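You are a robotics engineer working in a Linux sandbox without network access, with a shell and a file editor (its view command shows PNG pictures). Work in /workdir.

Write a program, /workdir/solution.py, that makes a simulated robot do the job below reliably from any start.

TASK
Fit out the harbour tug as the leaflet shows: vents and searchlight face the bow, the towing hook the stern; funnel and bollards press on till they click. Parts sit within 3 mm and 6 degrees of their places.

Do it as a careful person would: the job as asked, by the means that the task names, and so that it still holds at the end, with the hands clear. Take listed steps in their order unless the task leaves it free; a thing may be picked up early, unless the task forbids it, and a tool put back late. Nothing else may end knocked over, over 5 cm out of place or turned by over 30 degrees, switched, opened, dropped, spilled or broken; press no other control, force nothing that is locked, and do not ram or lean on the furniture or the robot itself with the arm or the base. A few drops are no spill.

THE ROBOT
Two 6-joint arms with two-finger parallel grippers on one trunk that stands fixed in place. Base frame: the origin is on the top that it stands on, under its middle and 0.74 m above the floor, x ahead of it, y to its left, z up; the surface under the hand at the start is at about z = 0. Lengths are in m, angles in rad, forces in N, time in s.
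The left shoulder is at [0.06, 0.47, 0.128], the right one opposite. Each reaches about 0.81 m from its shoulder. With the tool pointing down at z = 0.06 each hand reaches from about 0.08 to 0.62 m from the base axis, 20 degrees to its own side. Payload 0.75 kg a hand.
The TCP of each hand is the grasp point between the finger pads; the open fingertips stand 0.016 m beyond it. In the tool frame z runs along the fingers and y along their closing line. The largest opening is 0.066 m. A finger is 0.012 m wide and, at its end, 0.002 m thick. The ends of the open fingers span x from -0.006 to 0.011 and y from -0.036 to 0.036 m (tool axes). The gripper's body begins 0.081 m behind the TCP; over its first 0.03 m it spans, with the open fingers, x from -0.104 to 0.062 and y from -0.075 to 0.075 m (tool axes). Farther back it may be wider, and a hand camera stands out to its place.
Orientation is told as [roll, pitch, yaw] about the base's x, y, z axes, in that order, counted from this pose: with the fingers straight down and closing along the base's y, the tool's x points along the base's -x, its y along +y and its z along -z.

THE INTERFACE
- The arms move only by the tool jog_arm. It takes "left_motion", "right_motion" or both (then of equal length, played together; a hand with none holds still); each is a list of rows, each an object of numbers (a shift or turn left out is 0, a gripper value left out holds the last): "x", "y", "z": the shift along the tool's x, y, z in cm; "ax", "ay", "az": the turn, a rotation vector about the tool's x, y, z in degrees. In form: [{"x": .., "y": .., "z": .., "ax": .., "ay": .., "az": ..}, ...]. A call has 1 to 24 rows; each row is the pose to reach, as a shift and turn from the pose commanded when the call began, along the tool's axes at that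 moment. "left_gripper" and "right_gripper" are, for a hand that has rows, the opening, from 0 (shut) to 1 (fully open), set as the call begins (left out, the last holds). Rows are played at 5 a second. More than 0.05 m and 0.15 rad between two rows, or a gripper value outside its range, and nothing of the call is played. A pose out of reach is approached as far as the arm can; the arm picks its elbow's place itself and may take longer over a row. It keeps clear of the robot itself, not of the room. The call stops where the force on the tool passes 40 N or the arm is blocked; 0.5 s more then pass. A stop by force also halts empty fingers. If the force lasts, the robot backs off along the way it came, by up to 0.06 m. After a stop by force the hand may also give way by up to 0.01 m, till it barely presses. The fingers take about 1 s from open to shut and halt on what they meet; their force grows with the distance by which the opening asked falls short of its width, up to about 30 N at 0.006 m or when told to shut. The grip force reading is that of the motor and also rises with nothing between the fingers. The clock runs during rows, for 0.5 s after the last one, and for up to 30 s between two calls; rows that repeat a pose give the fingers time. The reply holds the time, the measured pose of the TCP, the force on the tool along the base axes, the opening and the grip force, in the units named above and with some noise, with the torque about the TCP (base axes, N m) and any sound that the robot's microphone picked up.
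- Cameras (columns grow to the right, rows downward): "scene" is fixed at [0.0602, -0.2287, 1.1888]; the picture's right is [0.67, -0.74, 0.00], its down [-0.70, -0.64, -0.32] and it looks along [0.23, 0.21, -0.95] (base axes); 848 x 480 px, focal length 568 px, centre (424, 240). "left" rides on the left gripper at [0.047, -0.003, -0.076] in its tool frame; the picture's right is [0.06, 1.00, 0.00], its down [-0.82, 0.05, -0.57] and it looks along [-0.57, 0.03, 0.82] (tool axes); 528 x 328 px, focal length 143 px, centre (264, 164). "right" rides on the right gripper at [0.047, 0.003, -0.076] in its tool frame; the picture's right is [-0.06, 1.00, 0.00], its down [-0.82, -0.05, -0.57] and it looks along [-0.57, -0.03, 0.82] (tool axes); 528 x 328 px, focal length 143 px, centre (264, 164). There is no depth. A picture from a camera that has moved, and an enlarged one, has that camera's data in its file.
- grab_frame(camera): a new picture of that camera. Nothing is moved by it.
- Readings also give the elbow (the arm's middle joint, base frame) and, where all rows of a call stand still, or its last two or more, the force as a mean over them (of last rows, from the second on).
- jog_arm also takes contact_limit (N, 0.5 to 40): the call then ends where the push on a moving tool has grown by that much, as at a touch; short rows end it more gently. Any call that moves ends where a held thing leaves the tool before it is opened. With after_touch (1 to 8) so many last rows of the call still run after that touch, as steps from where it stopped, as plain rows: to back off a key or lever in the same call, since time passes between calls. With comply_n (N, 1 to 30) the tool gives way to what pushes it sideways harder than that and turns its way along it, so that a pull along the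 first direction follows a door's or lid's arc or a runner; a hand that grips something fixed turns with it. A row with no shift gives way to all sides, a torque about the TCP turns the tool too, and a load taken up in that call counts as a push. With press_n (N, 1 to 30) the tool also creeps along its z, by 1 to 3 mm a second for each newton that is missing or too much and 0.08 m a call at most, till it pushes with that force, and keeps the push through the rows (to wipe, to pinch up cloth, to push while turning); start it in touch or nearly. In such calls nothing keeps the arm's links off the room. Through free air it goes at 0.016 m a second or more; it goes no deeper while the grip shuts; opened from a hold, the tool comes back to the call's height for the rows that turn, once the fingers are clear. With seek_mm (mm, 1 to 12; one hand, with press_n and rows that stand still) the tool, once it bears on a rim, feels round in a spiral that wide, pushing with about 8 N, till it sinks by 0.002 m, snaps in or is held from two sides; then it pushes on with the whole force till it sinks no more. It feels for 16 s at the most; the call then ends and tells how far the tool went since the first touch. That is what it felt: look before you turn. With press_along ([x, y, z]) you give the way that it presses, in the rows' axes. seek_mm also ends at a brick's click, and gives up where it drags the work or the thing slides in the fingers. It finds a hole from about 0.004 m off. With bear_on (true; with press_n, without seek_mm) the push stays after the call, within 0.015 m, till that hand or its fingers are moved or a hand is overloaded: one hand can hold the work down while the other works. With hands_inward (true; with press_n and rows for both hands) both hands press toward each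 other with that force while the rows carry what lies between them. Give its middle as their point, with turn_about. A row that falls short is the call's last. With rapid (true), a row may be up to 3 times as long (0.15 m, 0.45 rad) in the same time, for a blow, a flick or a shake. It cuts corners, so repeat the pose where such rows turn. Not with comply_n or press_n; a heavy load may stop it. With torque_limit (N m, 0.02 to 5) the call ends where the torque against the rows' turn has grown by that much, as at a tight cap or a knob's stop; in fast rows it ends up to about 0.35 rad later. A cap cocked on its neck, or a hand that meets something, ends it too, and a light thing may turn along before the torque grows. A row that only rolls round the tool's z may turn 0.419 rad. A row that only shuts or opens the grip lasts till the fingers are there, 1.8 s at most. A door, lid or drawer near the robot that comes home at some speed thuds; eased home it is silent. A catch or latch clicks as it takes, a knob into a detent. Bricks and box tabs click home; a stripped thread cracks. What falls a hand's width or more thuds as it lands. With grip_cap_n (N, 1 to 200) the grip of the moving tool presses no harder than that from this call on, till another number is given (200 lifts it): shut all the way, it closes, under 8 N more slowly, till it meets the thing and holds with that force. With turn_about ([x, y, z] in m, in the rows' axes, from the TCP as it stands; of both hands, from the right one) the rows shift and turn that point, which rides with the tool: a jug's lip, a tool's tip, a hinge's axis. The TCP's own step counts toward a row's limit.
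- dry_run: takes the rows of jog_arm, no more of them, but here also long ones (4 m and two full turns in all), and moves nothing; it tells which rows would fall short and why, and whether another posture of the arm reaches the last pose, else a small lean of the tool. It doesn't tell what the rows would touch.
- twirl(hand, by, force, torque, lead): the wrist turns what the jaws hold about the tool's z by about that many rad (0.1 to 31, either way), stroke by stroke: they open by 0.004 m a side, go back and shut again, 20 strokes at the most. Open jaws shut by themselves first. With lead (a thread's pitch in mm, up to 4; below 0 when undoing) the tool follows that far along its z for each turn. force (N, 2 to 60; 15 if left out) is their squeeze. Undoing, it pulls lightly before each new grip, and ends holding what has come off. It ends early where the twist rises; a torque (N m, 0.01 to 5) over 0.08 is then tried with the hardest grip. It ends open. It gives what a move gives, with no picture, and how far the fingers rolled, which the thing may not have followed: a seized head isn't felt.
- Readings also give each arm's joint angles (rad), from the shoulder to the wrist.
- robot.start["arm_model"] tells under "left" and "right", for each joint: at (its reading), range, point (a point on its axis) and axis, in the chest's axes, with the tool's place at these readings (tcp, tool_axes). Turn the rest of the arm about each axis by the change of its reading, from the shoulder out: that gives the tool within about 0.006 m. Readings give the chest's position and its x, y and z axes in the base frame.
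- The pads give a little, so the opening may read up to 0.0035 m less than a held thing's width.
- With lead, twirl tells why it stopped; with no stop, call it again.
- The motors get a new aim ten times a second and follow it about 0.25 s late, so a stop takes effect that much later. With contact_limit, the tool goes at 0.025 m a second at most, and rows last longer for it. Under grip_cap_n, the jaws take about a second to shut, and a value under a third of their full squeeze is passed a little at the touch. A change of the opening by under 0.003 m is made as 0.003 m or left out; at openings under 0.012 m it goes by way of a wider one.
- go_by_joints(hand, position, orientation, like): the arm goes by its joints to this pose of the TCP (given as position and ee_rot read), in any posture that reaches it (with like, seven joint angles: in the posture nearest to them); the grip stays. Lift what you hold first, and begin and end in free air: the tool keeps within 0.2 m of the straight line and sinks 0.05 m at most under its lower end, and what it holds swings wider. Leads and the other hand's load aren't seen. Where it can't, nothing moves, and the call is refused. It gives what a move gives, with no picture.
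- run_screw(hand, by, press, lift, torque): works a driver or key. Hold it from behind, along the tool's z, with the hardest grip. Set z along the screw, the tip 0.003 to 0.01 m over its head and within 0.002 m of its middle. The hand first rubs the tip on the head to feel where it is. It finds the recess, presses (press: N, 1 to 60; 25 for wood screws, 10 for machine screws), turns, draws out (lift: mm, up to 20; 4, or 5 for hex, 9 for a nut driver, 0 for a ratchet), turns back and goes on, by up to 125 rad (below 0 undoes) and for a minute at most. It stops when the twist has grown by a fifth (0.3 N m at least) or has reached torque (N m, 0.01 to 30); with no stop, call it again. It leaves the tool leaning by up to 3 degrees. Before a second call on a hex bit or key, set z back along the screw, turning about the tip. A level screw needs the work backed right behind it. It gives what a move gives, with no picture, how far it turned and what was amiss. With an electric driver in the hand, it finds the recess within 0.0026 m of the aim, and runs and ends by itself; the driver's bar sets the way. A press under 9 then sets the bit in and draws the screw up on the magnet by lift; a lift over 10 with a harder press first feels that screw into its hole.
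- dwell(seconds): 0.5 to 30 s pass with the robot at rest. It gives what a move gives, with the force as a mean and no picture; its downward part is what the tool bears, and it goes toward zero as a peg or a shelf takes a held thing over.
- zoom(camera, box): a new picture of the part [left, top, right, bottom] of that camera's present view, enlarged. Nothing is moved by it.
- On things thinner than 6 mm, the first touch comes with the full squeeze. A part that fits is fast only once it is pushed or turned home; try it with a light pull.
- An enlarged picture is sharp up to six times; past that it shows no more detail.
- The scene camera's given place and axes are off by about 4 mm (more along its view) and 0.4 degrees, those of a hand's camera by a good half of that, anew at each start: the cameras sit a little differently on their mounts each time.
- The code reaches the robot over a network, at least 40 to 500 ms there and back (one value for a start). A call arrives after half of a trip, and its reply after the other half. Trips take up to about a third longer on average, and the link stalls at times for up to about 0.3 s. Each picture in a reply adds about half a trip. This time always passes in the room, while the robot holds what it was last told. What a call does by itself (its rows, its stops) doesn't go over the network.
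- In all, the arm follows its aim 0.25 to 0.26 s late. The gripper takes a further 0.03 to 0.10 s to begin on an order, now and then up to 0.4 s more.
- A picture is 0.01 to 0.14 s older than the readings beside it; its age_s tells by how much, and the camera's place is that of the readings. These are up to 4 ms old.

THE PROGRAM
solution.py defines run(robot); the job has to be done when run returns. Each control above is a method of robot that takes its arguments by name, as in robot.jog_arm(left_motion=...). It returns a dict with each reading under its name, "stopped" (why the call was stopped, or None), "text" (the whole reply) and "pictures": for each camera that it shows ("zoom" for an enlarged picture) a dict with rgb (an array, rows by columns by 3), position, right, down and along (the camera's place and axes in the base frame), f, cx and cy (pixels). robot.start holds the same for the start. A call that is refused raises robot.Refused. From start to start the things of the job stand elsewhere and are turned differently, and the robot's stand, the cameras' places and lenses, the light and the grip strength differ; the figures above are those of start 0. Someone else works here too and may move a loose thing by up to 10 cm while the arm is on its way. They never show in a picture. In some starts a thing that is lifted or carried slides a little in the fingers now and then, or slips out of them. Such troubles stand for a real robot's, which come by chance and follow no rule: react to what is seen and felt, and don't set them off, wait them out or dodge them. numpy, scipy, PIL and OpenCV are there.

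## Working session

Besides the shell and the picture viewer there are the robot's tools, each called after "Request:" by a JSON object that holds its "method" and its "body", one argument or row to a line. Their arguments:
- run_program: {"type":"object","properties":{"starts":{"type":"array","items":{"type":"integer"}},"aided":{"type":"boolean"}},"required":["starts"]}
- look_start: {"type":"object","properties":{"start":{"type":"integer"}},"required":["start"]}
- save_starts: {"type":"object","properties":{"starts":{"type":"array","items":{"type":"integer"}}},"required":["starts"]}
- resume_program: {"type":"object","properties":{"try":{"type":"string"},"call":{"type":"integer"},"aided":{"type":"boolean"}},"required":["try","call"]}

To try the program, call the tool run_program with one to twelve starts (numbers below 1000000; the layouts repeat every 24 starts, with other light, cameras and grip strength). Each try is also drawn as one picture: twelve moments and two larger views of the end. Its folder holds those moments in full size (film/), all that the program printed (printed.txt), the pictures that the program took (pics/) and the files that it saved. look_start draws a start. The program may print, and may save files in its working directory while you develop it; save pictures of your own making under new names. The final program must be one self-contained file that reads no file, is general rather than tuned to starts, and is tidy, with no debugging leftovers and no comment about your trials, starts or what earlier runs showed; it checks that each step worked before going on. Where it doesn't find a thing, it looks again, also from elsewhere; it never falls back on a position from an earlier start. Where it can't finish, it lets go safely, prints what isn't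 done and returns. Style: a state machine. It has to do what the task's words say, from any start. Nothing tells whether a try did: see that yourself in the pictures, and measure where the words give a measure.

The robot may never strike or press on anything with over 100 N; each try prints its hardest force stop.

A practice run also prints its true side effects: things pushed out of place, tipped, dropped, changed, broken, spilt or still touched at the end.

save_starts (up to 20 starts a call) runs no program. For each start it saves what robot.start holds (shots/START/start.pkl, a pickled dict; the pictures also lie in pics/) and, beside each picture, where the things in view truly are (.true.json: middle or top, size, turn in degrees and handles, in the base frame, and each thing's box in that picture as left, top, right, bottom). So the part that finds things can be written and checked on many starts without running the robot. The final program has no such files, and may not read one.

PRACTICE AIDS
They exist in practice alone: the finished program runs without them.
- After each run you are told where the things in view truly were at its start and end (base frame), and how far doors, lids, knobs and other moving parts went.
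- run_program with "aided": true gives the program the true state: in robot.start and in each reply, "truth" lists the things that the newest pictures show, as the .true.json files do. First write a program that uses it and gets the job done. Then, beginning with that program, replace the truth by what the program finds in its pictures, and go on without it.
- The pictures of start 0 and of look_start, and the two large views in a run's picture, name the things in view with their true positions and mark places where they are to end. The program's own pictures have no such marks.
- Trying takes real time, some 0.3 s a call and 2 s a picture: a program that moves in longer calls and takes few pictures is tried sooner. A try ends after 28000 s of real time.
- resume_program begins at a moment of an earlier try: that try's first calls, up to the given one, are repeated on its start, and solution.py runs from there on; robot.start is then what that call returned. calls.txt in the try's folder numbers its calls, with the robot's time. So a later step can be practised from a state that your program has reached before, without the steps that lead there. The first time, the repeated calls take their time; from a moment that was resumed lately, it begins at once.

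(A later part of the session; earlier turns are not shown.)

```bash
cd /workdir && cat src/a_geom.py src/d_with_kit.py src/e_arm.py
```

```text
import itertools

import cv2
import numpy as np
from scipy.spatial import ConvexHull, cKDTree
from scipy.spatial.transform import Rotation

# ---------------------------------------------------------------- geometry

MM = 1e-3
DEG = np.pi / 180
UP = np.array([0.0, 0.0, 1.0])


def unit(v):
    v = np.asarray(v, float)
    return v / np.maximum(np.linalg.norm(v, axis=-1, keepdims=True), 1e-12)


def rot_x(a):
    c, s = np.cos(a), np.sin(a)
    return np.array([[1, 0, 0], [0, c, -s], [0, s, c]])


def rot_y(a):
    c, s = np.cos(a), np.sin(a)
    return np.array([[c, 0, s], [0, 1, 0], [-s, 0, c]])


def rot_z(a):
    c, s = np.cos(a), np.sin(a)
    return np.array([[c, -s, 0], [s, c, 0], [0, 0, 1]])


def spin(axis, angles):
    """Rotation matrices about one coordinate axis."""
    i, j = (axis + 1) % 3, (axis + 2) % 3
    R = np.zeros(np.shape(angles) + (3, 3))
    R[..., axis, axis] = 1
    R[..., i, i] = R[..., j, j] = np.cos(angles)
    R[..., j, i] = np.sin(angles)
    R[..., i, j] = -R[..., j, i]
    return R


def frames(positions, axes):
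    T = np.zeros(np.broadcast_shapes(np.shape(positions)[:-1], np.shape(axes)[:-2]) + (4, 4))
    T[..., :3, :3], T[..., :3, 3], T[..., 3, 3] = axes, positions, 1
    return T


def frame(position=(0, 0, 0), axes=None):
    """A pose as a 4 x 4 matrix."""
    T = np.eye(4)
    T[:3, 3] = position
    if axes is not None:
        T[:3, :3] = axes
    return T


def inverse(T):
    return frame(-T[:3, :3].T @ T[:3, 3], T[:3, :3].T)


def apply(T, points):
    return np.asarray(points) @ T[:3, :3].T + T[:3, 3]


def shifted(T, by):
    """The pose T moved by a vector of the outer frame."""
    return frame(T[:3, 3] + by, T[:3, :3])


def from_twist(twist):
    return frame(twist[:3], cv2.Rodrigues(np.array(twist[3:], float))[0])


def to_twist(T):
    return np.r_[T[:3, 3], Rotation.from_matrix(T[:3, :3]).as_rotvec()]


def gap(A, B):
    """Distance and angle between two poses."""
    twist = to_twist(inverse(A) @ B)
    return np.linalg.norm(twist[:3]), np.linalg.norm(twist[3:])


def blend(A, B, share):
    return A @ from_twist(to_twist(inverse(A) @ B) * share)


def skew(v):
    return np.array([[0, -v[2], v[1]], [v[2], 0, -v[0]], [-v[1], v[0], 0]])


def adjoint(T):
    """Carries a small twist from the inner frame of T to its outer frame."""
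    R = T[:3, :3]
    return np.block([[R, skew(T[:3, 3]) @ R], [np.zeros((3, 3)), R]])


def spread(shift, turn):
    """Covariance of a twist from its deviations in mm and degrees."""
    return np.diag(np.r_[np.ones(3) * shift * MM, np.ones(3) * turn * DEG] ** 2)


def heading(v):
    return np.arctan2(v[1], v[0])


def wrap(angle, period=2 * np.pi):
    return (angle + period / 2) % period - period / 2


# ---------------------------------------------------------------- the parts' kinds and places

# Each colour as the logarithms of red and of blue over green and of its brightness, all against the table's grey.
COLOURS = {"black": (0.03, -0.02, -1.15), "blue": (-0.4, 0.47, -0.36), "brass": (0.3, -0.7, -0.55),
           "brown": (0.45, -0.3, -0.7), "cream": (0.02, -0.11, 0.36), "fir": (-0.39, -0.31, -0.88),
           "green": (-0.5, -0.56, -0.58), "lead": (0.0, 0.02, -0.4), "maroon": (0.6, -0.1, -1.2),
           "ochre": (0.26, -0.51, -0.12), "pale": (0.01, -0.01, 0.16), "pine": (0.19, -0.35, -0.02),
           "red": (1.05, -0.08, -0.68), "rope": (0.1, -0.21, 0.02), "rust": (0.7, -0.44, -0.7),
           "steel": (0.03, -0.03, -0.29), "white": (0.01, -0.03, 0.33), "wood": (0.32, -0.38, -0.22),
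           "yellow": (0.14, -1.05, -0.04)}
ROUND = 24
FINGERTIP, PAD_MIDDLE = 16.3, 3.4


def pinch(axis, width, places, cost=0.0, depth=4.0):
    """Places where the fingers can close along an axis, reaching past each by depth."""
    return [(np.array(place, float), np.eye(3)[axis] if np.isscalar(axis) else axis, width, cost, depth) for place in places]


def faces(length, width, heights, cost=0.0, x=0.0):
    """Pinches on the four sides of a block, at their middles and towards their ends."""
    pinches = []
    for axis, across, along in ((1, width, length), (0, length, width)):
        steps = [0.0] if along < 30 else np.linspace(7 - along / 2, along / 2 - 7, 3 if along < 60 else 5)
        for step in steps if across < 60 else ():
            pinches += pinch(axis, across, [[x + step * axis, step * (1 - axis), z] for z in heights], cost + abs(step) / 20)
    return pinches


def shaft(diameter, heights, cost=0.0, depth=4.0, x=0.0):
    """Pinches all round an upright cylinder."""
    return [one for a in np.arange(ROUND // 2) * 2 * np.pi / ROUND
            for one in pinch(rot_z(a)[:, 0], diameter, [[x, 0, z] for z in heights], cost, depth)]


class Kind:
    """One kind of part: turns counts its equal turns about z, and it sinks by entry (mm) into its seat."""

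    def __init__(self, name, model, turns, pinches, entry=8.0, clicks=False, face=None):
        self.name, self.model, self.turns, self.entry, self.clicks, self.face = name, model, turns, entry * MM, clicks, face
        self.equals = frames(np.zeros(3), spin(2, np.arange(turns) * 2 * np.pi / turns))
        grasps, widths, costs = [], [], []
        for place, axis, width, cost, depth in pinches:
            for side in (axis, -axis):
                ahead = -UP if abs(side[2]) < 0.5 else np.eye(3)[0]
                axes = np.c_[np.cross(side, ahead), side, ahead] @ spin(1, np.arange(48) * np.pi / 24)
                grasps.append(frames((place - axes @ [PAD_MIDDLE, 0, FINGERTIP - depth]) * MM, axes))
                widths.append(np.full(48, width * MM))
                costs.append(np.full(48, cost))
        self.grasps, self.widths, self.costs = map(np.concatenate, (grasps, widths, costs))
        self.families = self.find_families()
        self.rests = self.find_rests()
        self.usual = [rest for rest in self.rests if abs(rest[2, 2] - (not clicks)) < 0.1][:1]

    def find_families(self):
        """Numbers the grasps so that those which differ by an equal turn have the same number."""
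        keys = [(grasps[:, :3] * [1, 1, 1, 50]).reshape(-1, 12) for grasps in (self.grasps, self.equals[-1] @ self.grasps)]
        distance, after = cKDTree(keys[0]).query(keys[1])
        families = np.arange(len(self.grasps))
        after = np.where(distance < 1e-3, after, families)
        for _ in range(self.turns):
            families = np.minimum(families, families[after])
        return families

    def find_rests(self):
        """The poses in which the part can lie on a level, with its middle over the origin, the steadiest first."""
        points = np.concatenate([s.corners + s.radius * np.sign(s.corners - s.corners.mean(0)) for s in self.model.solids])
        points = points - self.model.points.mean(0)
        ups = -ConvexHull(points).equations[:, :3]
        found = []
        for up in ups[np.unique(ups.round(3), axis=0, return_index=True)[1]]:
            R = Rotation.align_vectors([UP], [up])[0].as_matrix()
            laid = points @ R.T
            foot = cv2.convexHull(np.float32(laid[laid[:, 2] < laid[:, 2].min() + 0.05 * MM, :2] / MM))
            found.append((cv2.pointPolygonTest(foot, (0, 0), True) * MM / -laid[:, 2].min(), R))
        rests = []
        for steadiness, R in sorted(found, key=lambda entry: -entry[0]):
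            if steadiness > 0.08 and all((self.equals[:, :3, :3] @ R[2] @ rest[2, :3]).max() < 0.95 for rest in rests):
                lowest = min((s.corners @ R[2]).min() - s.radius for s in self.model.solids)
                rests.append(frame([*-(R @ self.model.centre)[:2], -lowest], R))
        return rests


class Slot:
    """A part's place (mm) on the hull, or on the part in another slot, and the leaflet's step that fills it."""

    def __init__(self, step, kind, place, bearer=None):
        self.step, self.kind, self.place, self.bearer = step, kind, frame(np.array(place) * MM), bearer
        self.thing, self.clicked, self.tries = None, not kind.clicks, 0
        studs = [solid for solid in (bearer.kind.model if bearer else HULL).solids
                 if np.linalg.norm((solid.corners.mean(0) - self.place[:3, 3]) * [1, 1, 0.1]) < MM and solid.colour in ("brass", "wood")]
        self.stud = Model(studs) if studs else None


def kit_slots():
    """The leaflet's steps; every part's x is to point to the bow."""
    motor = Kind("drive motor", drive_motor(), 2, pinch(1, 21, [[x, 0, 17.4] for x in (0, -9, 9)], depth=3.5)
                 + pinch(0, 30, [[0, 0, 19]], 1.0), entry=4)
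    ballast = Kind("ballast weight", ballast_weight(), 2, faces(34, 26, (12, 16)) + pinch(2, 22, [[0, 0, 11]], 1.0), entry=4)
    battery = Kind("battery pack", battery_pack(), 2, faces(35, 19, (13, 18)) + pinch(2, 25.5, [[0, 0, 13]], 1.0), entry=4)
    receiver = Kind("radio receiver", radio_receiver(), 2, faces(28, 22, (11, 15)) + pinch(2, 21, [[0, 0, 10.5]], 1.0), entry=4)
    casing = Kind("engine casing", engine_casing(), 1, faces(92, 58, (24, 29)) + shaft(14, [41], 4.0, 3.5, 20)
                  + pinch(2, 36, [[x, 0, 18] for x in (0, 38, -38)], 3.0), entry=14)
    house = Kind("deckhouse", deckhouse(), 1, faces(92, 58, (26, 34)) + faces(24, 28, [46], 3.0, 16)
                 + pinch(2, 42, [[x, y, 21] for x in (-8, 38) for y in (-20, 20)], 3.0), entry=14)
    bitt = Kind("bollard", bollard(), ROUND, shaft(12, [10], depth=3.0) + pinch(2, 22, [[0, 0, 11]], 1.0, 3.0), clicks=True, face=-UP)
    winch = Kind("anchor winch", anchor_winch(), 2, pinch(1, 28, [[0, 0, 19.5]]) + faces(22, 32, [6.5], 0.8))
    boat = Kind("lifeboat", lifeboat(), 2, pinch(1, 25.3, [[0, 0, 20.5]]) + pinch(0, 36, [[0, 0, 5.5]], 2.0)
                + pinch(2, 26, [[0, 0, 13]], 3.0))
    post = Kind("towing post", towing_post(), 1, pinch(1, 14, [[0, 0, z] for z in (13, 20)]) + pinch(0, 14, [[0, 0, 8]], 1.0)
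                + pinch(2, 27.3, [[0, 0, 13.6]], 3.0))
    vent = Kind("cowl vent", cowl_vent(), 1, faces(13, 13, [7.5]) + shaft(9.4, [19], 1.0), face=np.eye(3)[0])
    stack = Kind("funnel", funnel(), ROUND, shaft(32, [34, 46], depth=6.0), entry=10, clicks=True, face=-UP)
    bridge = Kind("wheelhouse", wheelhouse(), 2, faces(44, 46, (17, 25)) + faces(24, 28, [37.5], 4.0))
    roof = Kind("wheelhouse roof", wheelhouse_roof(), 2, faces(50, 54, [6]) + faces(6, 6, [16], 4.0)
                + pinch(2, 11, [[x, y, 5.5] for x, y in ((18, 0), (-18, 0), (0, 20), (0, -20))], 3.0), entry=5)
    lamp = Kind("searchlight", searchlight(), 1, pinch(1, 15, [[0, 0, 19.5]]) + pinch(0, 15.7, [[0, 0, 19.5]], 0.3)
                + faces(13, 13, [7], 0.3), face=np.eye(3)[0])
    pole = Kind("mast", mast(), 2, shaft(6.8, [56]) + shaft(6.5, [70], 0.3) + shaft(6.3, [84], 1.0) + faces(18, 18, [9]))
    slots = [Slot(2, kind, [x, 0, BAY_FLOOR]) for kind, x in ((motor, -71.5), (ballast, -29.5), (battery, 29.5), (receiver, 71.5))]
    aft, fore = Slot(3, casing, [-50.5, 0, BAY_FLOOR]), Slot(3, house, [50.5, 0, BAY_FLOOR])
    slots += [aft, fore] + [Slot(4, bitt, [x, side * y, DECK]) for x, y in ((-157, 37), (130, 40)) for side in (1, -1)]
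    slots += [Slot(5, kind, [x, 0, DECK]) for kind, x in ((winch, 163), (boat, -167), (post, -111))]
    slots += [Slot(6, vent, [-24, y, 36], aft) for y in (18, -18)] + [Slot(6, stack, [20, 0, 36], aft)]
    cabin = Slot(7, bridge, [16, 0, 42], fore)
    top = Slot(8, roof, [0, 0, 34], cabin)
    return slots + [cabin, top, Slot(9, lamp, [0, 0, 11], top), Slot(9, pole, [118, 0, DECK])]

# ---------------------------------------------------------------- the arms

SIDES = ("left", "right")
DOWNWARD = np.diag([-1.0, 1.0, -1.0])
UPPER_ARM, FOREARM, HAND = np.array([0.0595, 0.0, 0.3]), 0.3, 0.2
FULL_OPENING = 0.066
JOINT_STIFFNESS = np.array([40.0, 140.0, 180.0, 45.0, 50.0, 8.0])
# By how much a joint's aim must lead it: constant, per N m of weight, and the same two for its friction.
USUAL_LEAD = 1e-3 * np.array([[0, 0, 2.0, 0], [0, -2.5, 4.5, 1.25], [0, -2.1, 3.0, 1.0],
                              [0, -5.0, 3.3, 1.0], [0, -5.0, 4.5, 1.0], [0, 0, 2.5, 0]])
# How far the motors' aim strays from the one given, and the share of that which lasts from one move to the next.
STRAY, STRAY_KEPT = 1.2 * MM, 0.9


class Trouble(Exception):
    """A step did not go as it should."""


class Chain:
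    """The kinematics of one arm; angles and poses may come in stacks."""

    def __init__(self, model, chest):
        self.sense = np.sign(model["axis"][0][2])
        self.base = frame(np.add(chest, model["point"][1]))
        self.limits = np.delete(model["range"], 2, 0) + [0.1, -0.1]

    def links(self, q):
        """Places and axes of the six joints, and the tool's pose."""
        q = np.asarray(q, float)
        at, R = np.broadcast_to(self.base[:3, 3], q.shape[:-1] + (3,)), self.base[:3, :3]
        places, axes = [], []
        steps = (0 * UP, UPPER_ARM, FOREARM * UP, 0 * UP, 0 * UP, HAND * UP)
        for j, (axis, step) in enumerate(zip((2, 1, 1, 2, 1, 2), steps)):
            sense = self.sense if axis == 2 else 1
            R = R @ spin(axis, sense * q[..., j])
            places.append(at)
            axes.append(sense * R[..., axis])
            at = at + R @ step
        return np.stack(places, -2), np.stack(axes, -2), frames(at, R)

    def pose(self, q):
        return self.links(q)[2]

    @staticmethod
    def bends(out, up):
        """The shoulder's and the elbow's angles that put the wrist that far out from the shoulder and above it."""
        length, crook = np.linalg.norm(UPPER_ARM), np.arctan2(UPPER_ARM[0], UPPER_ARM[2])
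        bend = np.arccos(np.clip((out ** 2 + up ** 2 - length ** 2 - FOREARM ** 2) / (2 * length * FOREARM), -1, 1))
        lift = np.arctan2(out, up) - crook - np.arctan2(FOREARM * np.sin(bend), length + FOREARM * np.cos(bend))
        return lift, bend + crook

    def raised(self, q, height, drawn_in):
        """A posture like q with the tool that high, and the wrist drawn by a share toward mid reach.

        Without a share, the arm swings up from its shoulder."""
        places, _, tool = self.links(q)
        if not drawn_in and tool[2, 3] >= height:
            return q
        postures, rise = np.tile(q, (33, 1)), np.linspace(0, 0.32, 33)
        if drawn_in is None:
            postures[:, 1] -= 2 * rise
        else:
            wrist = places[3] - places[0]
            out, up = np.hypot(*wrist[:2]), wrist[2] + rise
            out = np.minimum(out + drawn_in * (0.3 - out), np.sqrt(np.maximum(0.585 ** 2 - up ** 2, 0.04)))
            postures[:, 1], postures[:, 2] = self.bends(out, up)
            postures[:, 4] = np.clip(q[4] - np.cos(q[3]) * (postures - q)[:, 1:3].sum(1), 0.3, max(q[4], 1.6))
        heights = self.pose(postures)[:, 2, 3]
        return postures[np.argmax(heights >= min(height, heights.max()))]

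    def solve(self, T):
        """Joint angles for tool poses, and how far they stay from every limit (below 0: out of reach)."""
        T = inverse(self.base) @ T
        wrist = T[..., :3, 3] - HAND * T[..., :3, 2]
        swing, out = np.arctan2(wrist[..., 1], wrist[..., 0]), np.hypot(wrist[..., 0], wrist[..., 1])
        lift, elbow = self.bends(out, wrist[..., 2])
        M = np.swapaxes(spin(2, swing) @ spin(1, lift + elbow), -1, -2) @ T[..., :3, :3]
        q = np.stack([self.sense * swing, lift, elbow, self.sense * np.arctan2(M[..., 1, 2], M[..., 0, 2]),
                      np.arccos(np.clip(M[..., 2, 2], -1, 1)),
                      self.sense * np.arctan2(M[..., 2, 1], -M[..., 2, 0])], -1)
        slack = np.minimum(q - self.limits[:, 0], self.limits[:, 1] - q).min(-1)
        others = (elbow - 0.5, q[..., 4] - 0.25, 2.0 - np.abs(q[..., 3]), 2.3 - np.abs(swing), 3 * (out - 0.12))
        return q, np.min([slack, *others], 0)

    def jacobian(self, q):
        """The tool's speed and spin in the base frame for each joint."""
        places, axes, T = self.links(q)
        return np.swapaxes(np.concatenate([np.cross(axes, T[..., None, :3, 3] - places), axes], -1), -1, -2)

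    def weight(self, q):
        """Roughly the torque that the arm's own weight puts on each joint."""
        places, axes, T = self.links(q)
        masses = ((1, 0.8, places[..., 1:3, :].mean(-2)), (2, 0.75, places[..., 2:4, :].mean(-2)),
                  (5, 0.9, T[..., :3, 3] - 0.11 * T[..., :3, 2] - 0.01 * T[..., :3, 0]))
        return sum((np.arange(6) <= last) * (np.cross(centre[..., None, :] - places, -9.81 * mass * UP) * axes).sum(-1)
                   for last, mass, centre in masses)


class Arm:
    """Moves one arm along true joint angles, allowing for its offsets, its sag and its friction."""

    def __init__(self, rig, side):
        self.rig, self.side = rig, side
        start = rig.robot.start
        self.motors, self.chain = (Chain(start["arm_model"][side], start["chest position"]) for _ in range(2))
        self.mount = inverse(self.told_pose()) @ camera_pose(start["pictures"][side])
        self.aim = self.told_pose()
        doubt = np.tile([1.0, 0.6, 1.0, 0.3], (6, 1))
        doubt[3:, 1] = 3.0
        self.habits = np.r_[USUAL_LEAD.ravel(), np.zeros(3)]
        self.habits_cov = np.diag(np.r_[1e-3 * doubt.ravel(), [STRAY] * 3] ** 2)
        self.load, self.adrift, self.shunned = None, True, []

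    def told_pose(self):
        reading = self.rig.reading
        axes = Rotation.from_euler("xyz", reading[self.side + "_ee_rot"]).as_matrix() @ DOWNWARD
        return frame(reading[self.side + "_position"], axes)

    def told_joints(self):
        return self.motors.solve(self.told_pose())[0]

    def joints(self):
        q = self.told_joints()
        return q + self.rig.errors.of_joints(self, q)

    def pose(self):
        return self.chain.pose(self.joints())

    def lens(self):
        """The camera's pose in the tool frame."""
        return self.mount @ from_twist(self.rig.errors.of_mount(self))

    def opening(self):
        return self.rig.reading[self.side + "_grip_width"]

    def pushes_down(self):
        return self.rig.reading[self.side + "_force"][2]

    def lead_terms(self, q, sense):
        weight = self.chain.weight(q)
        return np.stack([np.ones_like(weight), weight, sense, sense * np.abs(weight)], -1)

    def forget_stray(self, kept):
        scale = np.r_[np.ones(24), [kept] * 3]
        self.habits = scale * self.habits
        self.habits_cov = np.outer(scale, scale) * self.habits_cov + np.diag(1 - scale ** 2) * STRAY ** 2

    def learn_habits(self, sense):
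        """Learns, from the joints that were turning when a move through free air ended, how they trail their aims."""
        q = self.told_joints()
        terms, lead = self.lead_terms(q, sense), self.motors.solve(self.aim)[0] - q
        yields = np.linalg.inv(self.motors.jacobian(q))[:, :3]
        for j in np.nonzero(sense)[0]:
            row = np.r_[np.outer(np.eye(6)[j], terms[j]).ravel(), -yields[j]]
            pull = self.habits_cov @ row
            doubt, miss = row @ pull + 0.0025 ** 2, lead[j] - row @ self.habits
            if miss ** 2 < 14 * doubt:
                self.habits = self.habits + pull * miss / doubt
                self.habits_cov = self.habits_cov - np.outer(pull, pull) / doubt

    def take_up(self):
        """Gives the arm a known aim, a little above where it stands."""
        self.aim, self.adrift = shifted(self.told_pose(), 0.02 * UP), False
        self.rig.call("go_by_joints", hand=self.side, position=self.aim[:3, 3].tolist(),
                      orientation=Rotation.from_matrix(self.aim[:3, :3] @ DOWNWARD).as_euler("xyz").tolist(),
                      like=self.rig.reading[self.side + "_joint angles"])

    def play(self, aims, opening=None, **options):
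        """Sends poses to the motors as rows; tells why the arm was stopped, if it was."""
        if opening is not None:
            options[self.side + "_gripper"] = float(np.clip(opening / FULL_OPENING, 0, 1))
        while len(aims):
            rows, last = [], self.aim
            for aim in aims[:24]:
                twist = to_twist(inverse(self.aim) @ aim)
                if rows and np.linalg.norm(twist[3:]) > 2.6:
                    break
                rows.append(dict(zip(("x", "y", "z", "ax", "ay", "az"), np.r_[twist[:3] * 100, twist[3:] / DEG].tolist())))
                last = aim
            reading = self.rig.call("jog_arm", **{self.side + "_motion": rows}, **options)
            self.aim, aims = last, aims[len(rows):]
            if reading["stopped"] or "out of reach" in reading["text"]:
                self.aim, self.adrift = self.told_pose(), True
                return reading["stopped"] or "the arm fell short"
        return None

    def follow(self, path, pace=0.04, push=None, opening=None, rest=0, **options):
        """Goes along true joint angles at pace m a row; push is a force to bear on something with at the end."""
        here = self.told_joints()
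        path = np.atleast_2d(path)
        path = np.r_[[here], path - self.rig.errors.of_joints(self, path)]
        sense = np.clip(np.diff(path, axis=0) / 0.0015, -1, 1)
        for k in range(1, len(sense)):
            sense[k] = np.where(np.abs(sense[k]) < 1, np.clip(sense[k - 1] + 2 * sense[k], -1, 1), sense[k])
        self.forget_stray(STRAY_KEPT ** (1 + len(sense) / 6))
        aims = path[1:] + (self.lead_terms(path[1:], sense) * self.habits[:24].reshape(6, 4)).sum(-1)
        if push is not None:
            aims[-1] += self.chain.jacobian(path[-1])[:3].T @ push / JOINT_STIFFNESS
        aims = np.r_[[self.motors.solve(shifted(self.aim, self.habits[24:]))[0]], aims]
        fine = np.concatenate([np.linspace(a, b, int(np.abs(b - a).max() / 0.02) + 2)[1:] for a, b in zip(aims, aims[1:])])
        fine = np.r_[aims[:1], fine]
        poses = self.motors.pose(fine)
        turn = Rotation.from_matrix(np.swapaxes(poses[:-1, :3, :3], 1, 2) @ poses[1:, :3, :3]).magnitude()
        shift = np.linalg.norm(np.diff(poses[:, :3, 3], axis=0), axis=1)
        length = np.r_[0, np.cumsum(np.maximum(shift / pace, turn / min(0.14, 8 * pace)) + 1e-9)]
        marks = np.linspace(0, length[-1], int(np.ceil(length[-1])) + 1)[1:]
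        rows = self.motors.pose(np.array([np.interp(marks, length, joint) for joint in fine.T]).T)
        rows[:, :3, 3] -= self.habits[24:]
        stopped = self.play(list(rows) + [rows[-1]] * rest, opening, **options)
        if not self.adrift and push is None and not options:
            turned, least = (self.told_joints() - here, 0.0015) if len(path) < 6 else (path[-1] - path[-4], 0.015)
            self.learn_habits(np.sign(turned) * (np.abs(turned) > least))
        return stopped

    def straight(self, start, end):
        """Joint angles along a straight line between two tool poses, or None where it leaves the reach."""
        shift, turn = gap(start, end)
        shares = np.linspace(0, 1, int(max(shift / 0.012, turn / 0.08)) + 2)[1:]
        path, slack = self.chain.solve(np.array([blend(start, end, share) for share in shares]))
        jumps = np.abs(np.diff(np.r_[[self.chain.solve(start)[0]], path], axis=0)).max()
        return path if slack.min() > -0.03 and jumps < 0.6 else None

    def slide(self, target, pace=0.02, **options):
        """Takes the tool straight to a pose."""
        path = self.straight(self.pose(), target)
        if path is None:
            raise Trouble("the way leaves the arm's reach")
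        return self.follow(path, pace, **options)

    def set_fingers(self, opening, **options):
        self.play([self.aim] * (3 + int(abs(opening - self.opening()) / 0.012)), opening, **options)
```

```bash
cd /workdir && cat src/f_rig.py src/g_site.py src/h_moves.py
```

```text
# ---------------------------------------------------------------- the robot and what it gets wrong

SAGGING = [1, 2, 4]


class Errors:
    """A running estimate of the joints' offsets and sag, the cameras' mounts and the hull's place."""

    BLOCKS = {"left": slice(0, 21), "right": slice(21, 42), "scene": slice(42, 48), "hull": slice(48, 54)}

    def __init__(self, arms):
        self.arms = arms
        joints = [0.02, 0.012, 0.015, 0.04, 0.025, 0.045]
        arm = np.r_[joints, 0.001, 0.002, 0.004, 3 * MM, 3 * MM, 2 * MM, 0.003, 0.003, 0.001, [2.3 * MM] * 3, [0.2 * DEG] * 3]
        scene = np.r_[4 * MM, 4 * MM, 8 * MM, [0.45 * DEG] * 3]
        hull = np.r_[30 * MM, 30 * MM, 0.3 * MM, 0.03 * DEG, 0.03 * DEG, 4 * DEG]
        self.values, self.cov = np.zeros(54), np.diag(np.r_[arm, arm, scene, hull] ** 2)

    def of(self, name):
        return self.values[self.BLOCKS[name]]

    def of_joints(self, arm, q):
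        values = self.of(arm.side)
        return values[:6] + arm.chain.weight(q) * (values[6:9] @ np.eye(6)[SAGGING])

    def of_mount(self, arm):
        return self.of(arm.side)[15:]

    def learn(self, reach, doubt, twist, left):
        """Takes in a fit: reach tells how the errors move the fitted pose, doubt and left its covariances."""
        gain = self.cov @ reach.T @ np.linalg.inv(doubt)
        self.values = self.values + gain @ twist
        self.cov = self.cov - gain @ (doubt - left) @ gain.T
        for side, arm in self.arms.items():
            arm.chain.base = arm.motors.base @ from_twist(self.of(side)[9:15])


class Shot:
    """A picture, with what the arm read when it was taken."""

    def __init__(self, rig, camera, picture):
        self.rig, self.camera, self.picture, self.view = rig, camera, picture, View(picture)
        self.number = rig.shots = rig.shots + 1
        self.arm = rig.arms.get(camera)
        self.postures = {arm: (arm.joints(), arm.opening()) for arm in rig.arms.values() if arm is not self.arm}
        if self.arm:
            self.told, self.opening = self.arm.told_joints(), self.arm.opening()

    def tool(self):
        return self.arm.chain.pose(self.told + self.rig.errors.of_joints(self.arm, self.told))

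    def pose(self):
        if self.arm:
            return self.tool() @ self.arm.lens()
        return self.view.told @ from_twist(self.rig.errors.of("scene"))

    def sight(self):
        return Camera(self.picture, self.pose())

    def reach(self, T):
        """How the errors move a thing at the pose T, as this picture shows it, in the thing's own frame."""
        reach = np.zeros((6, len(self.rig.errors.values)))
        block = reach[:, Errors.BLOCKS[self.camera]]
        block[:, -6:] = -adjoint(inverse(T) @ self.pose())
        if self.arm:
            joints = -adjoint(inverse(T) @ frame(self.tool()[:3, 3])) @ self.arm.chain.jacobian(self.told)
            block[:, :6], block[:, 6:9] = joints, (joints * self.arm.chain.weight(self.told))[:, SAGGING]
            block[:, 9:15] = -adjoint(inverse(T) @ self.arm.chain.base)
        return reach

    def wobble(self, T):
        """The doubt about a thing's pose that no error accounts for."""
        if not self.arm:
            return spread(0.3, 0.05)
        carry = adjoint(inverse(T) @ self.tool())
        return carry @ spread(0.35, 0.12) @ carry.T

    def doubt(self, T):
        reach = self.reach(T)
        return reach @ self.rig.errors.cov @ reach.T + self.wobble(T)


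class Rig:
    """The robot with its latest readings."""

    def __init__(self, robot):
        self.robot, self.reading, self.shots, self.clicks = robot, dict(robot.start), 0, 0
        self.arms = {side: Arm(self, side) for side in SIDES}
        self.errors = Errors(self.arms)
        self.wide = {name: {key: value for key, value in picture.items() if key != "rgb"}
                     for name, picture in robot.start["pictures"].items()}
        self.shapes = {name: np.array(np.shape(picture["rgb"])[1::-1]) for name, picture in robot.start["pictures"].items()}

    def call(self, control, **arguments):
        try:
            reply = getattr(self.robot, control)(**arguments)
        except self.robot.Refused as refusal:
            raise Trouble(f"{control} was refused: {refusal}") from refusal
        if "pictures" not in reply or not reply["pictures"]:
            self.reading.update(reply)
        self.clicks += any(line.startswith("heard") and ("snap" in line or "click" in line) for line in reply["text"].splitlines())
        return reply

    def eye(self, camera):
        if camera in self.arms:
            return self.arms[camera].pose() @ self.arms[camera].lens()
        return camera_pose(self.wide[camera]) @ from_twist(self.errors.of("scene"))

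    def shoot(self, camera, points=None, border=0.0, most=6.0):
        """Takes a picture, enlarged to show the points with a border (m) round them."""
        shape, lens = self.shapes[camera], self.wide[camera]
        if points is not None:
            local = apply(inverse(self.eye(camera)), points)
            scale = lens["f"] / np.maximum(local[:, 2:], 0.02)
            at = local[:, :2] * scale + [lens["cx"], lens["cy"]]
            low, high = np.clip((at - border * scale).min(0), 0, shape), np.clip((at + border * scale).max(0), 0, shape)
            share = max(((high - low) / shape).max(), 1 / most)
            if share < 0.95:
                return self.zoom(camera, (low + high) / 2, share)
        return Shot(self, camera, self.call("grab_frame", camera=camera)["pictures"][camera])

    def zoom(self, camera, middle, share):
        shape = self.shapes[camera]
        corner = np.clip(middle - share * shape / 2, 0, (1 - share) * shape)
        box = np.r_[corner, np.minimum(corner + share * shape, shape)]
        return Shot(self, camera, self.call("zoom", camera=camera, box=box.tolist())["pictures"]["zoom"])

# ---------------------------------------------------------------- what stands where


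def hand_points():
    """Points on the hand with shut fingers, the room that each needs, and the finger (+1, -1) that it rides on."""
    sets = [(np.r_[solid.skin(15 * MM)[0], solid.corners], 6 * MM, 0) for solid in HAND_BODY]
    for k, solid in enumerate(finger_solids(0.0)):
        pitch, room = ((3.2, 0.0), (6.0, 1.0), (11.0, 3.0))[k % 3]
        rim = np.linspace(solid.rings[0], np.roll(solid.rings[0], 1, 0), 4).reshape(-1, 3)
        sets.append((np.r_[solid.skin(pitch * MM)[0], rim], room * MM, 1 if k < 3 else -1))
    return [np.concatenate(column) for column in zip(*[
        (points, np.full(len(points), room), np.full(len(points), side)) for points, room, side in sets])]


HAND_POINTS, HAND_ROOM, HAND_SIDES = hand_points()
HAND_CORNERS = np.concatenate([solid.corners for solid in HAND_BODY[:3]])
HAND_MARKS = np.unique(cKDTree(HAND_POINTS).query(
    [share * corner + (1 - share) * other for solid in HAND_BODY[:3] + finger_solids(0.0)
     for corner, other in zip(*solid.rings) for share in (0, 0.5, 1)])[1])


def hand_at(opening):
    return HAND_POINTS + np.outer(HAND_SIDES, [0, opening / 2, 0])


def arm_solids(arm, q, opening):
    places, axes, tool = arm.chain.links(q)
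    placed = [(solid, tool) for solid in HAND_BODY + finger_solids(opening)]
    for start, end in (places[1:3], places[2:4]):
        along = unit(end - start)
        placed.append((LINK, frame(start, np.c_[np.cross(axes[1], along), axes[1], along])))
    return placed


def carried(poses, points):
    """Points of a moving frame at each of its poses, in one list."""
    return (points @ np.swapaxes(poses[:, :3, :3], 1, 2) + poses[:, None, :3, 3]).reshape(-1, 3)


class Thing:
    """A part of the kit; its pose is in the base frame, and cov is the doubt about it in its own."""

    def __init__(self, kind, pose, cov):
        self.kind, self.model, self.pose, self.cov = kind, kind.model, pose, cov
        self.slot, self.holder, self.grip = None, None, None
        self.sure, self.shown, self.seen, self.eyes = False, 1.0, None, []
        self.moves, self.vetted = 0, False

    def fallen(self):
        return abs(self.pose[2, 2] - self.kind.usual[0][2, 2]) > 0.2

    def middle(self):
        return apply(self.pose, self.model.centre)

    def corners(self):
        return apply(self.pose, self.model.box)


class Site:
    """All that is known to stand on the table."""

    def __init__(self, rig):
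        self.rig, self.things, self.greys = rig, [], {}
        self.hull_start = self.leaflet = None
        self.standing, self.slots, self.unseen = standing_things(), kit_slots(), np.zeros((0, 3))

    def loose(self, kind=None):
        return [thing for thing in self.things if not thing.slot and not thing.holder and kind in (None, thing.kind)]

    def slots_for(self, kind):
        return [slot for slot in self.slots if slot.kind is kind and not slot.thing]

    def wanted(self):
        """The kinds of part that are still to be fitted."""
        return list(dict.fromkeys(slot.kind for slot in self.slots if not slot.thing))

    def missing(self):
        return [kind for kind in self.wanted() if len(self.loose(kind)) < len(self.slots_for(kind))]

    def occupied(self, fit, but=()):
        """Whether a fitted part would stand inside something known."""
        model = fit.kind.model
        return (Cover(self.solids(but)).distance(apply(fit.pose, model.points - 2 * MM * model.normals), MM) < -MM).mean() > 0.2

    def add(self, thing):
        """Lists a part, in place of one that was only glimpsed if that makes too many."""
        glimpsed = [old for old in self.loose(thing.kind) if old.shown < 0.6]
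        if glimpsed and thing.kind not in self.missing():
            self.things.remove(min(glimpsed, key=lambda old: old.shown))
        self.things.append(thing)

    def place_of(self, slot):
        if slot.thing:
            return slot.thing.pose
        return (self.place_of(slot.bearer) if slot.bearer else self.hull()) @ slot.place

    def hull(self):
        return self.hull_start @ from_twist(self.rig.errors.of("hull"))

    def solids(self, but=(), until=None):
        """Everything that stands about, except the things or models named, or will once a slot's turn has come."""
        placed = list(self.standing)
        for slot in self.slots[:self.slots.index(until) if until else 0]:
            if not slot.thing:
                placed += slot.kind.model.placed(self.place_of(slot))
        if self.hull_start is not None and HULL not in but:
            placed += HULL.placed(self.hull())
        if self.leaflet is not None and LEAFLET not in but:
            placed += LEAFLET.placed(self.leaflet)
        for thing in self.things:
            if thing not in but and not thing.holder:
                placed += thing.model.placed(thing.pose)
        return placed

    def view(self, shot, but=()):
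        """The picture as a view that knows what blocks its sight, except the things or models named."""
        blockers = self.solids(but)
        for arm, posture in shot.postures.items():
            blockers += arm_solids(arm, *posture)
        if shot.arm:
            tool, load = shot.tool(), shot.arm.load
            blockers += [(solid, tool) for solid in finger_solids(shot.opening)]
            if load and load not in but:
                blockers += load.model.placed(tool @ load.grip)
        return shot.view.put(shot.pose(), blockers)

    def find_hull(self, shot):
        """Looks for the planked deck all over the table."""
        view = self.view(shot, [HULL])
        x, y = np.meshgrid(np.arange(0, 0.7, 0.004), np.arange(-0.5, 0.5, 0.004), indexing="ij")
        at = view.project(np.stack([x, y, np.full_like(x, DECK * MM)], -1)).astype(np.float32)
        plan = cv2.remap(view.image, at, None, cv2.INTER_LINEAR) + 1
        tint = np.log(plan / np.median(plan[plan.min(2) > 2], 0))
        warm = ((tint[..., 0] - tint[..., 2] > 0.35) & (tint[..., 0] > 0)).astype(np.uint8)
        _, labels, stats, _ = cv2.connectedComponentsWithStats(cv2.morphologyEx(warm, cv2.MORPH_OPEN, np.ones((3, 3))))
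        fits = []
        for label in np.argsort(-stats[1:, cv2.CC_STAT_AREA])[:3] + 1:
            patch = np.c_[x[labels == label], y[labels == label]]
            keel = np.linalg.eigh(np.cov(patch.T))[1][:, 1]
            fits += [locate(HULL, view, frame([*patch.mean(0), 0], rot_z(heading(way))),
                            spread([15, 15, 1], [0.1, 0.1, 4]), 3) for way in (keel, -keel)]
        best = max(fits, key=lambda fit: fit.support, default=None)
        if best and best.support > 0.55:
            self.hull_start = frame([*best.pose[:2, 3], 0], rot_z(heading(best.pose[:3, 0])))
            self.learn_from_hull(shot)
        return self.hull_start is not None

    def find_leaflet(self, shot):
        view = self.view(shot, [LEAFLET])
        fits = []
        for x in np.arange(0.45, 0.7, 0.06):
            for y in np.arange(-0.3, 0.31, 0.1):
                for yaw in (-0.2, 0.0, 0.2):
                    T = frame([x, y, 0], rot_z(yaw))
                    fits += guesses(LEAFLET, view, T, spread([15, 24, 0.1], [0.01, 0.01, 2.6]), 1500, 1)[0]
        fits = [locate(LEAFLET, view, T, spread([10, 10, 3], [0.3, 0.5, 1.5]), 3, 1500)
                for _, T in sorted(fits, key=lambda found: -found[0])[:8]]
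        best = max(fits, key=lambda fit: fit.support * min(fit.count, 150) ** 0.5, default=None)
        if best and best.support > 0.6:
            self.leaflet = frame([*best.pose[:2, 3], 0], rot_z(heading(best.pose[:3, 0])))

    def fitted(self):
        return [slot for slot in self.slots if slot.thing]

    def learn_from_hull(self, shot):
        """Corrects the estimate of the robot's errors by where a picture shows the hull, and gives that pose."""
        errors, T = self.rig.errors, self.hull()
        reach = shot.reach(T)
        reach[:, Errors.BLOCKS["hull"]] = np.eye(6)
        doubt = reach @ errors.cov @ reach.T + shot.wobble(T)
        fit = locate(HULL, self.view(shot, [HULL]), T, doubt)
        if fit.support > 0.55 and fit.count > 60:
            shown = inverse(shot.pose()) @ fit.pose
            errors.learn(reach, doubt, to_twist(inverse(T) @ fit.pose), fit.cov)
            for thing in self.things:
                if thing.slot:
                    thing.pose = self.hull() @ inverse(T) @ thing.pose
            return shot.pose() @ shown
        return None

    def learn_from_fingers(self, shot):
        """Corrects the estimate of a camera's mount by where its picture shows the fingers."""
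        errors, T = self.rig.errors, shot.tool()
        reach = np.zeros((6, len(errors.values)))
        reach[:, Errors.BLOCKS[shot.camera]][:, -6:] = -adjoint(shot.arm.lens())
        doubt = reach @ errors.cov @ reach.T + spread(0.3, 0.1)
        fit = locate(finger_model(shot.opening), shot.view.put(shot.pose()), T, doubt)
        if fit.support > 0.5:
            errors.learn(reach, doubt, to_twist(inverse(T) @ fit.pose), fit.cov)
        return fit


class Room:
    """Tells how much room an arm has among the things that stand about; a load is a model with its grip."""

    def __init__(self, solids):
        self.cover = Cover(solids)

    def for_points(self, points, most=0.02, floor=True):
        distance = self.cover.distance(points, most)
        return np.minimum(distance, points[:, 2] + 1.2 * MM) if floor else distance

    def for_hand(self, tools, opening, most=0.012, floor=True):
        """The least room for the hand at each of the tool's poses."""
        distance = self.for_points(carried(tools, hand_at(opening)), most + HAND_ROOM.max(), floor)
        return np.minimum((distance.reshape(len(tools), -1) - HAND_ROOM).min(1), most)

    def roughly_for_hand(self, tools, openings):
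        """The same from a few points on the hand only, with an opening for each pose."""
        points = carried(tools, HAND_POINTS[HAND_MARKS]).reshape(len(tools), len(HAND_MARKS), 3)
        points += np.outer(openings / 2, HAND_SIDES[HAND_MARKS])[..., None] * tools[:, None, :3, 1]
        distance = self.for_points(points.reshape(-1, 3), 0.012).reshape(points.shape[:2])
        return (distance - HAND_ROOM[HAND_MARKS]).min(1)

    def for_load(self, poses, model, most=0.012, floor=True):
        return self.for_points(carried(poses, model.points[::3]), most, floor).reshape(len(poses), -1).min(1)

    def for_links(self, arm, path, most=0.012):
        """The least room that the forearm and the upper arm have, and that they leave the hand, at each posture."""
        places, _, tools = arm.chain.links(path)
        upper, fore = np.linspace(places[:, 1], places[:, 2], 11), np.linspace(places[:, 2], places[:, 3], 11)
        points = np.r_[upper[6:], fore]
        room = self.for_points(points.reshape(-1, 3), most + 0.04).reshape(len(points), -1).min(0) - 0.04
        hand = carried(tools, HAND_CORNERS).reshape(len(path), -1, 1, 3)
        for link, radius in ((upper, 0.045), (fore[:-1], 0.028)):
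            room = np.minimum(room, np.linalg.norm(hand - link.swapaxes(0, 1)[:, None], axis=-1).min((1, 2)) - radius)
        return room

    def along(self, arm, path, opening, load=None, most=0.012):
        """The least room for the arm and its load at each posture."""
        tools = arm.chain.pose(path)
        room = np.minimum(self.for_hand(tools, opening, most), self.for_links(arm, path, most))
        return np.minimum(room, self.for_load(tools @ load[1], load[0], most)) if load else room


class Router:
    """Finds ways for an arm that keep the wanted room, or gain it on leaving the postures at their ends."""

    def __init__(self, room, arm, ends, opening, load, wanted):
        self.room, self.arm, self.ends, self.hand, self.wanted = room, arm, np.array(ends), (opening, load, wanted), wanted
        self.rooms, self.places = room.along(arm, self.ends, *self.hand), arm.chain.pose(self.ends)[:, :3, 3]

    def leg(self, a, b):
        """Joint angles along the direct way between two postures, or None if it isn't free."""
        path = np.linspace(a, b, int(np.abs(b - a) @ [25, 25, 18, 9, 9, 5]) + 2)
        away = np.linalg.norm(self.arm.chain.pose(path)[:, None, :3, 3] - self.places, axis=2)
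        needed = np.minimum((self.rooms + 10 * self.wanted * away).min(1), self.wanted) - 2 * MM
        return path if a is b or (self.room.along(self.arm, path, *self.hand) > needed).all() else None

    def ways_up(self, q, height):
        for drawn_in in (0.0, None, 0.7):
            path = self.leg(q, self.arm.chain.raised(q, height, drawn_in))
            if path is not None:
                yield path

    def route(self):
        """Joint angles of a way that arches over what lies between the two ends, or None."""
        start, end = self.ends
        if np.linalg.norm(self.places[0, :2] - self.places[1, :2]) < 0.08 and self.leg(start, end) is not None:
            return self.leg(start, end)[1:]
        for height in (0.13, 0.17, 0.21, 0.25, 0.3, 0.36):
            for up, down in itertools.product(self.ways_up(start, height), self.ways_up(end, height)):
                across = self.leg(up[-1], down[-1])
                if across is not None:
                    return np.r_[up[1:], across[1:], down[-2::-1]]
        return None

# ---------------------------------------------------------------- getting about and looking

SIGHT = unit([-0.2, 0.0, 1.0])
CLEAR_OF_FINGERS = (np.array([264, 93]), 0.57)


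def tool_at(position, yaw, pitch=0.0):
    return frame(position, rot_z(yaw) @ rot_y(pitch) @ DOWNWARD)


def parked(arm):
    return arm.chain.solve(tool_at([0.25, np.sign(arm.chain.base[1, 3]) * 0.5, 0.35], 0))[0]


def effort(start, ends):
    """Roughly the seconds that the way from one posture to others takes."""
    return (np.abs(ends - start) * [2.5, 2.5, 2.0, 1.4, 1.4, 1.4]).max(-1)


def route(site, arm, posture, opening=None):
    room, load = Room(site.solids()), arm.load and (arm.load.model, arm.load.grip)
    for wanted in (0.02, 0.012, 0.006, 0.003):
        path = Router(room, arm, (arm.joints(), posture), max(opening or 0, arm.opening()), load, wanted).route()
        if path is not None:
            return path
    return None


def travel(site, arm, posture, opening=None):
    """Takes an arm through free air to a posture, with the other arm out of its way."""
    for other in site.rig.arms.values():
        if other is not arm and not np.array_equal(posture, parked(arm)):
            park(site, other)
    path = route(site, arm, posture, opening)
    if path is None:
        raise Trouble("there is no free way")
    stopped = arm.follow(path, opening=opening)
    if stopped:
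        raise Trouble(stopped)


def park(site, arm):
    if np.abs(arm.joints() - parked(arm)).max() > 0.2:
        travel(site, arm, parked(arm))


def viewpoints(site, arm, eye, target, spins=np.arange(12) * np.pi / 6):
    """The postures that hold the camera at the eye with the target in view, the nearest first."""
    def basis(sight):
        across = unit(np.cross(sight, [1, 0.01, 0]))
        return np.c_[np.cross(across, sight), across, sight]
    axes = basis(unit(target - eye)) @ spin(2, spins) @ basis(SIGHT).T
    postures, slack = arm.chain.solve(frames(eye - axes @ arm.lens()[:3, 3], axes))
    postures = postures[slack > 0.02]
    if len(postures):
        postures = postures[Room(site.solids()).along(arm, postures, FULL_OPENING, None, 0.02) > 0.015]
    return postures[np.argsort(effort(arm.joints(), postures))]


def calibrate(site, arm):
    """Looks at the hull in several postures, which shows how the arm's readings are off."""
    site.learn_from_fingers(site.rig.zoom(arm.side, np.array([264, 160]), 0.45))
    end = np.sign(apply(inverse(site.hull()), arm.chain.base[:3, 3])[0])
    for along, twist, pitch, distance in ((0.15, 0, 0, 0.22), (0.1, 2.2, 0.3, 0.19), (0.05, 0.6, -0.3, 0.21),
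                                          (0.12, -1.8, 0.2, 0.18)):
        target = apply(site.hull(), [end * along, 0, DECK * MM])
        tool = tool_at(target, heading(target - arm.chain.base[:3, 3]) + end * twist, pitch)
        posture, slack = arm.chain.solve(tool @ frame(-arm.lens()[:3, 3] - distance * SIGHT))
        if slack > 0:
            travel(site, arm, posture)
            site.learn_from_hull(site.rig.zoom(arm.side, *CLEAR_OF_FINGERS))
```

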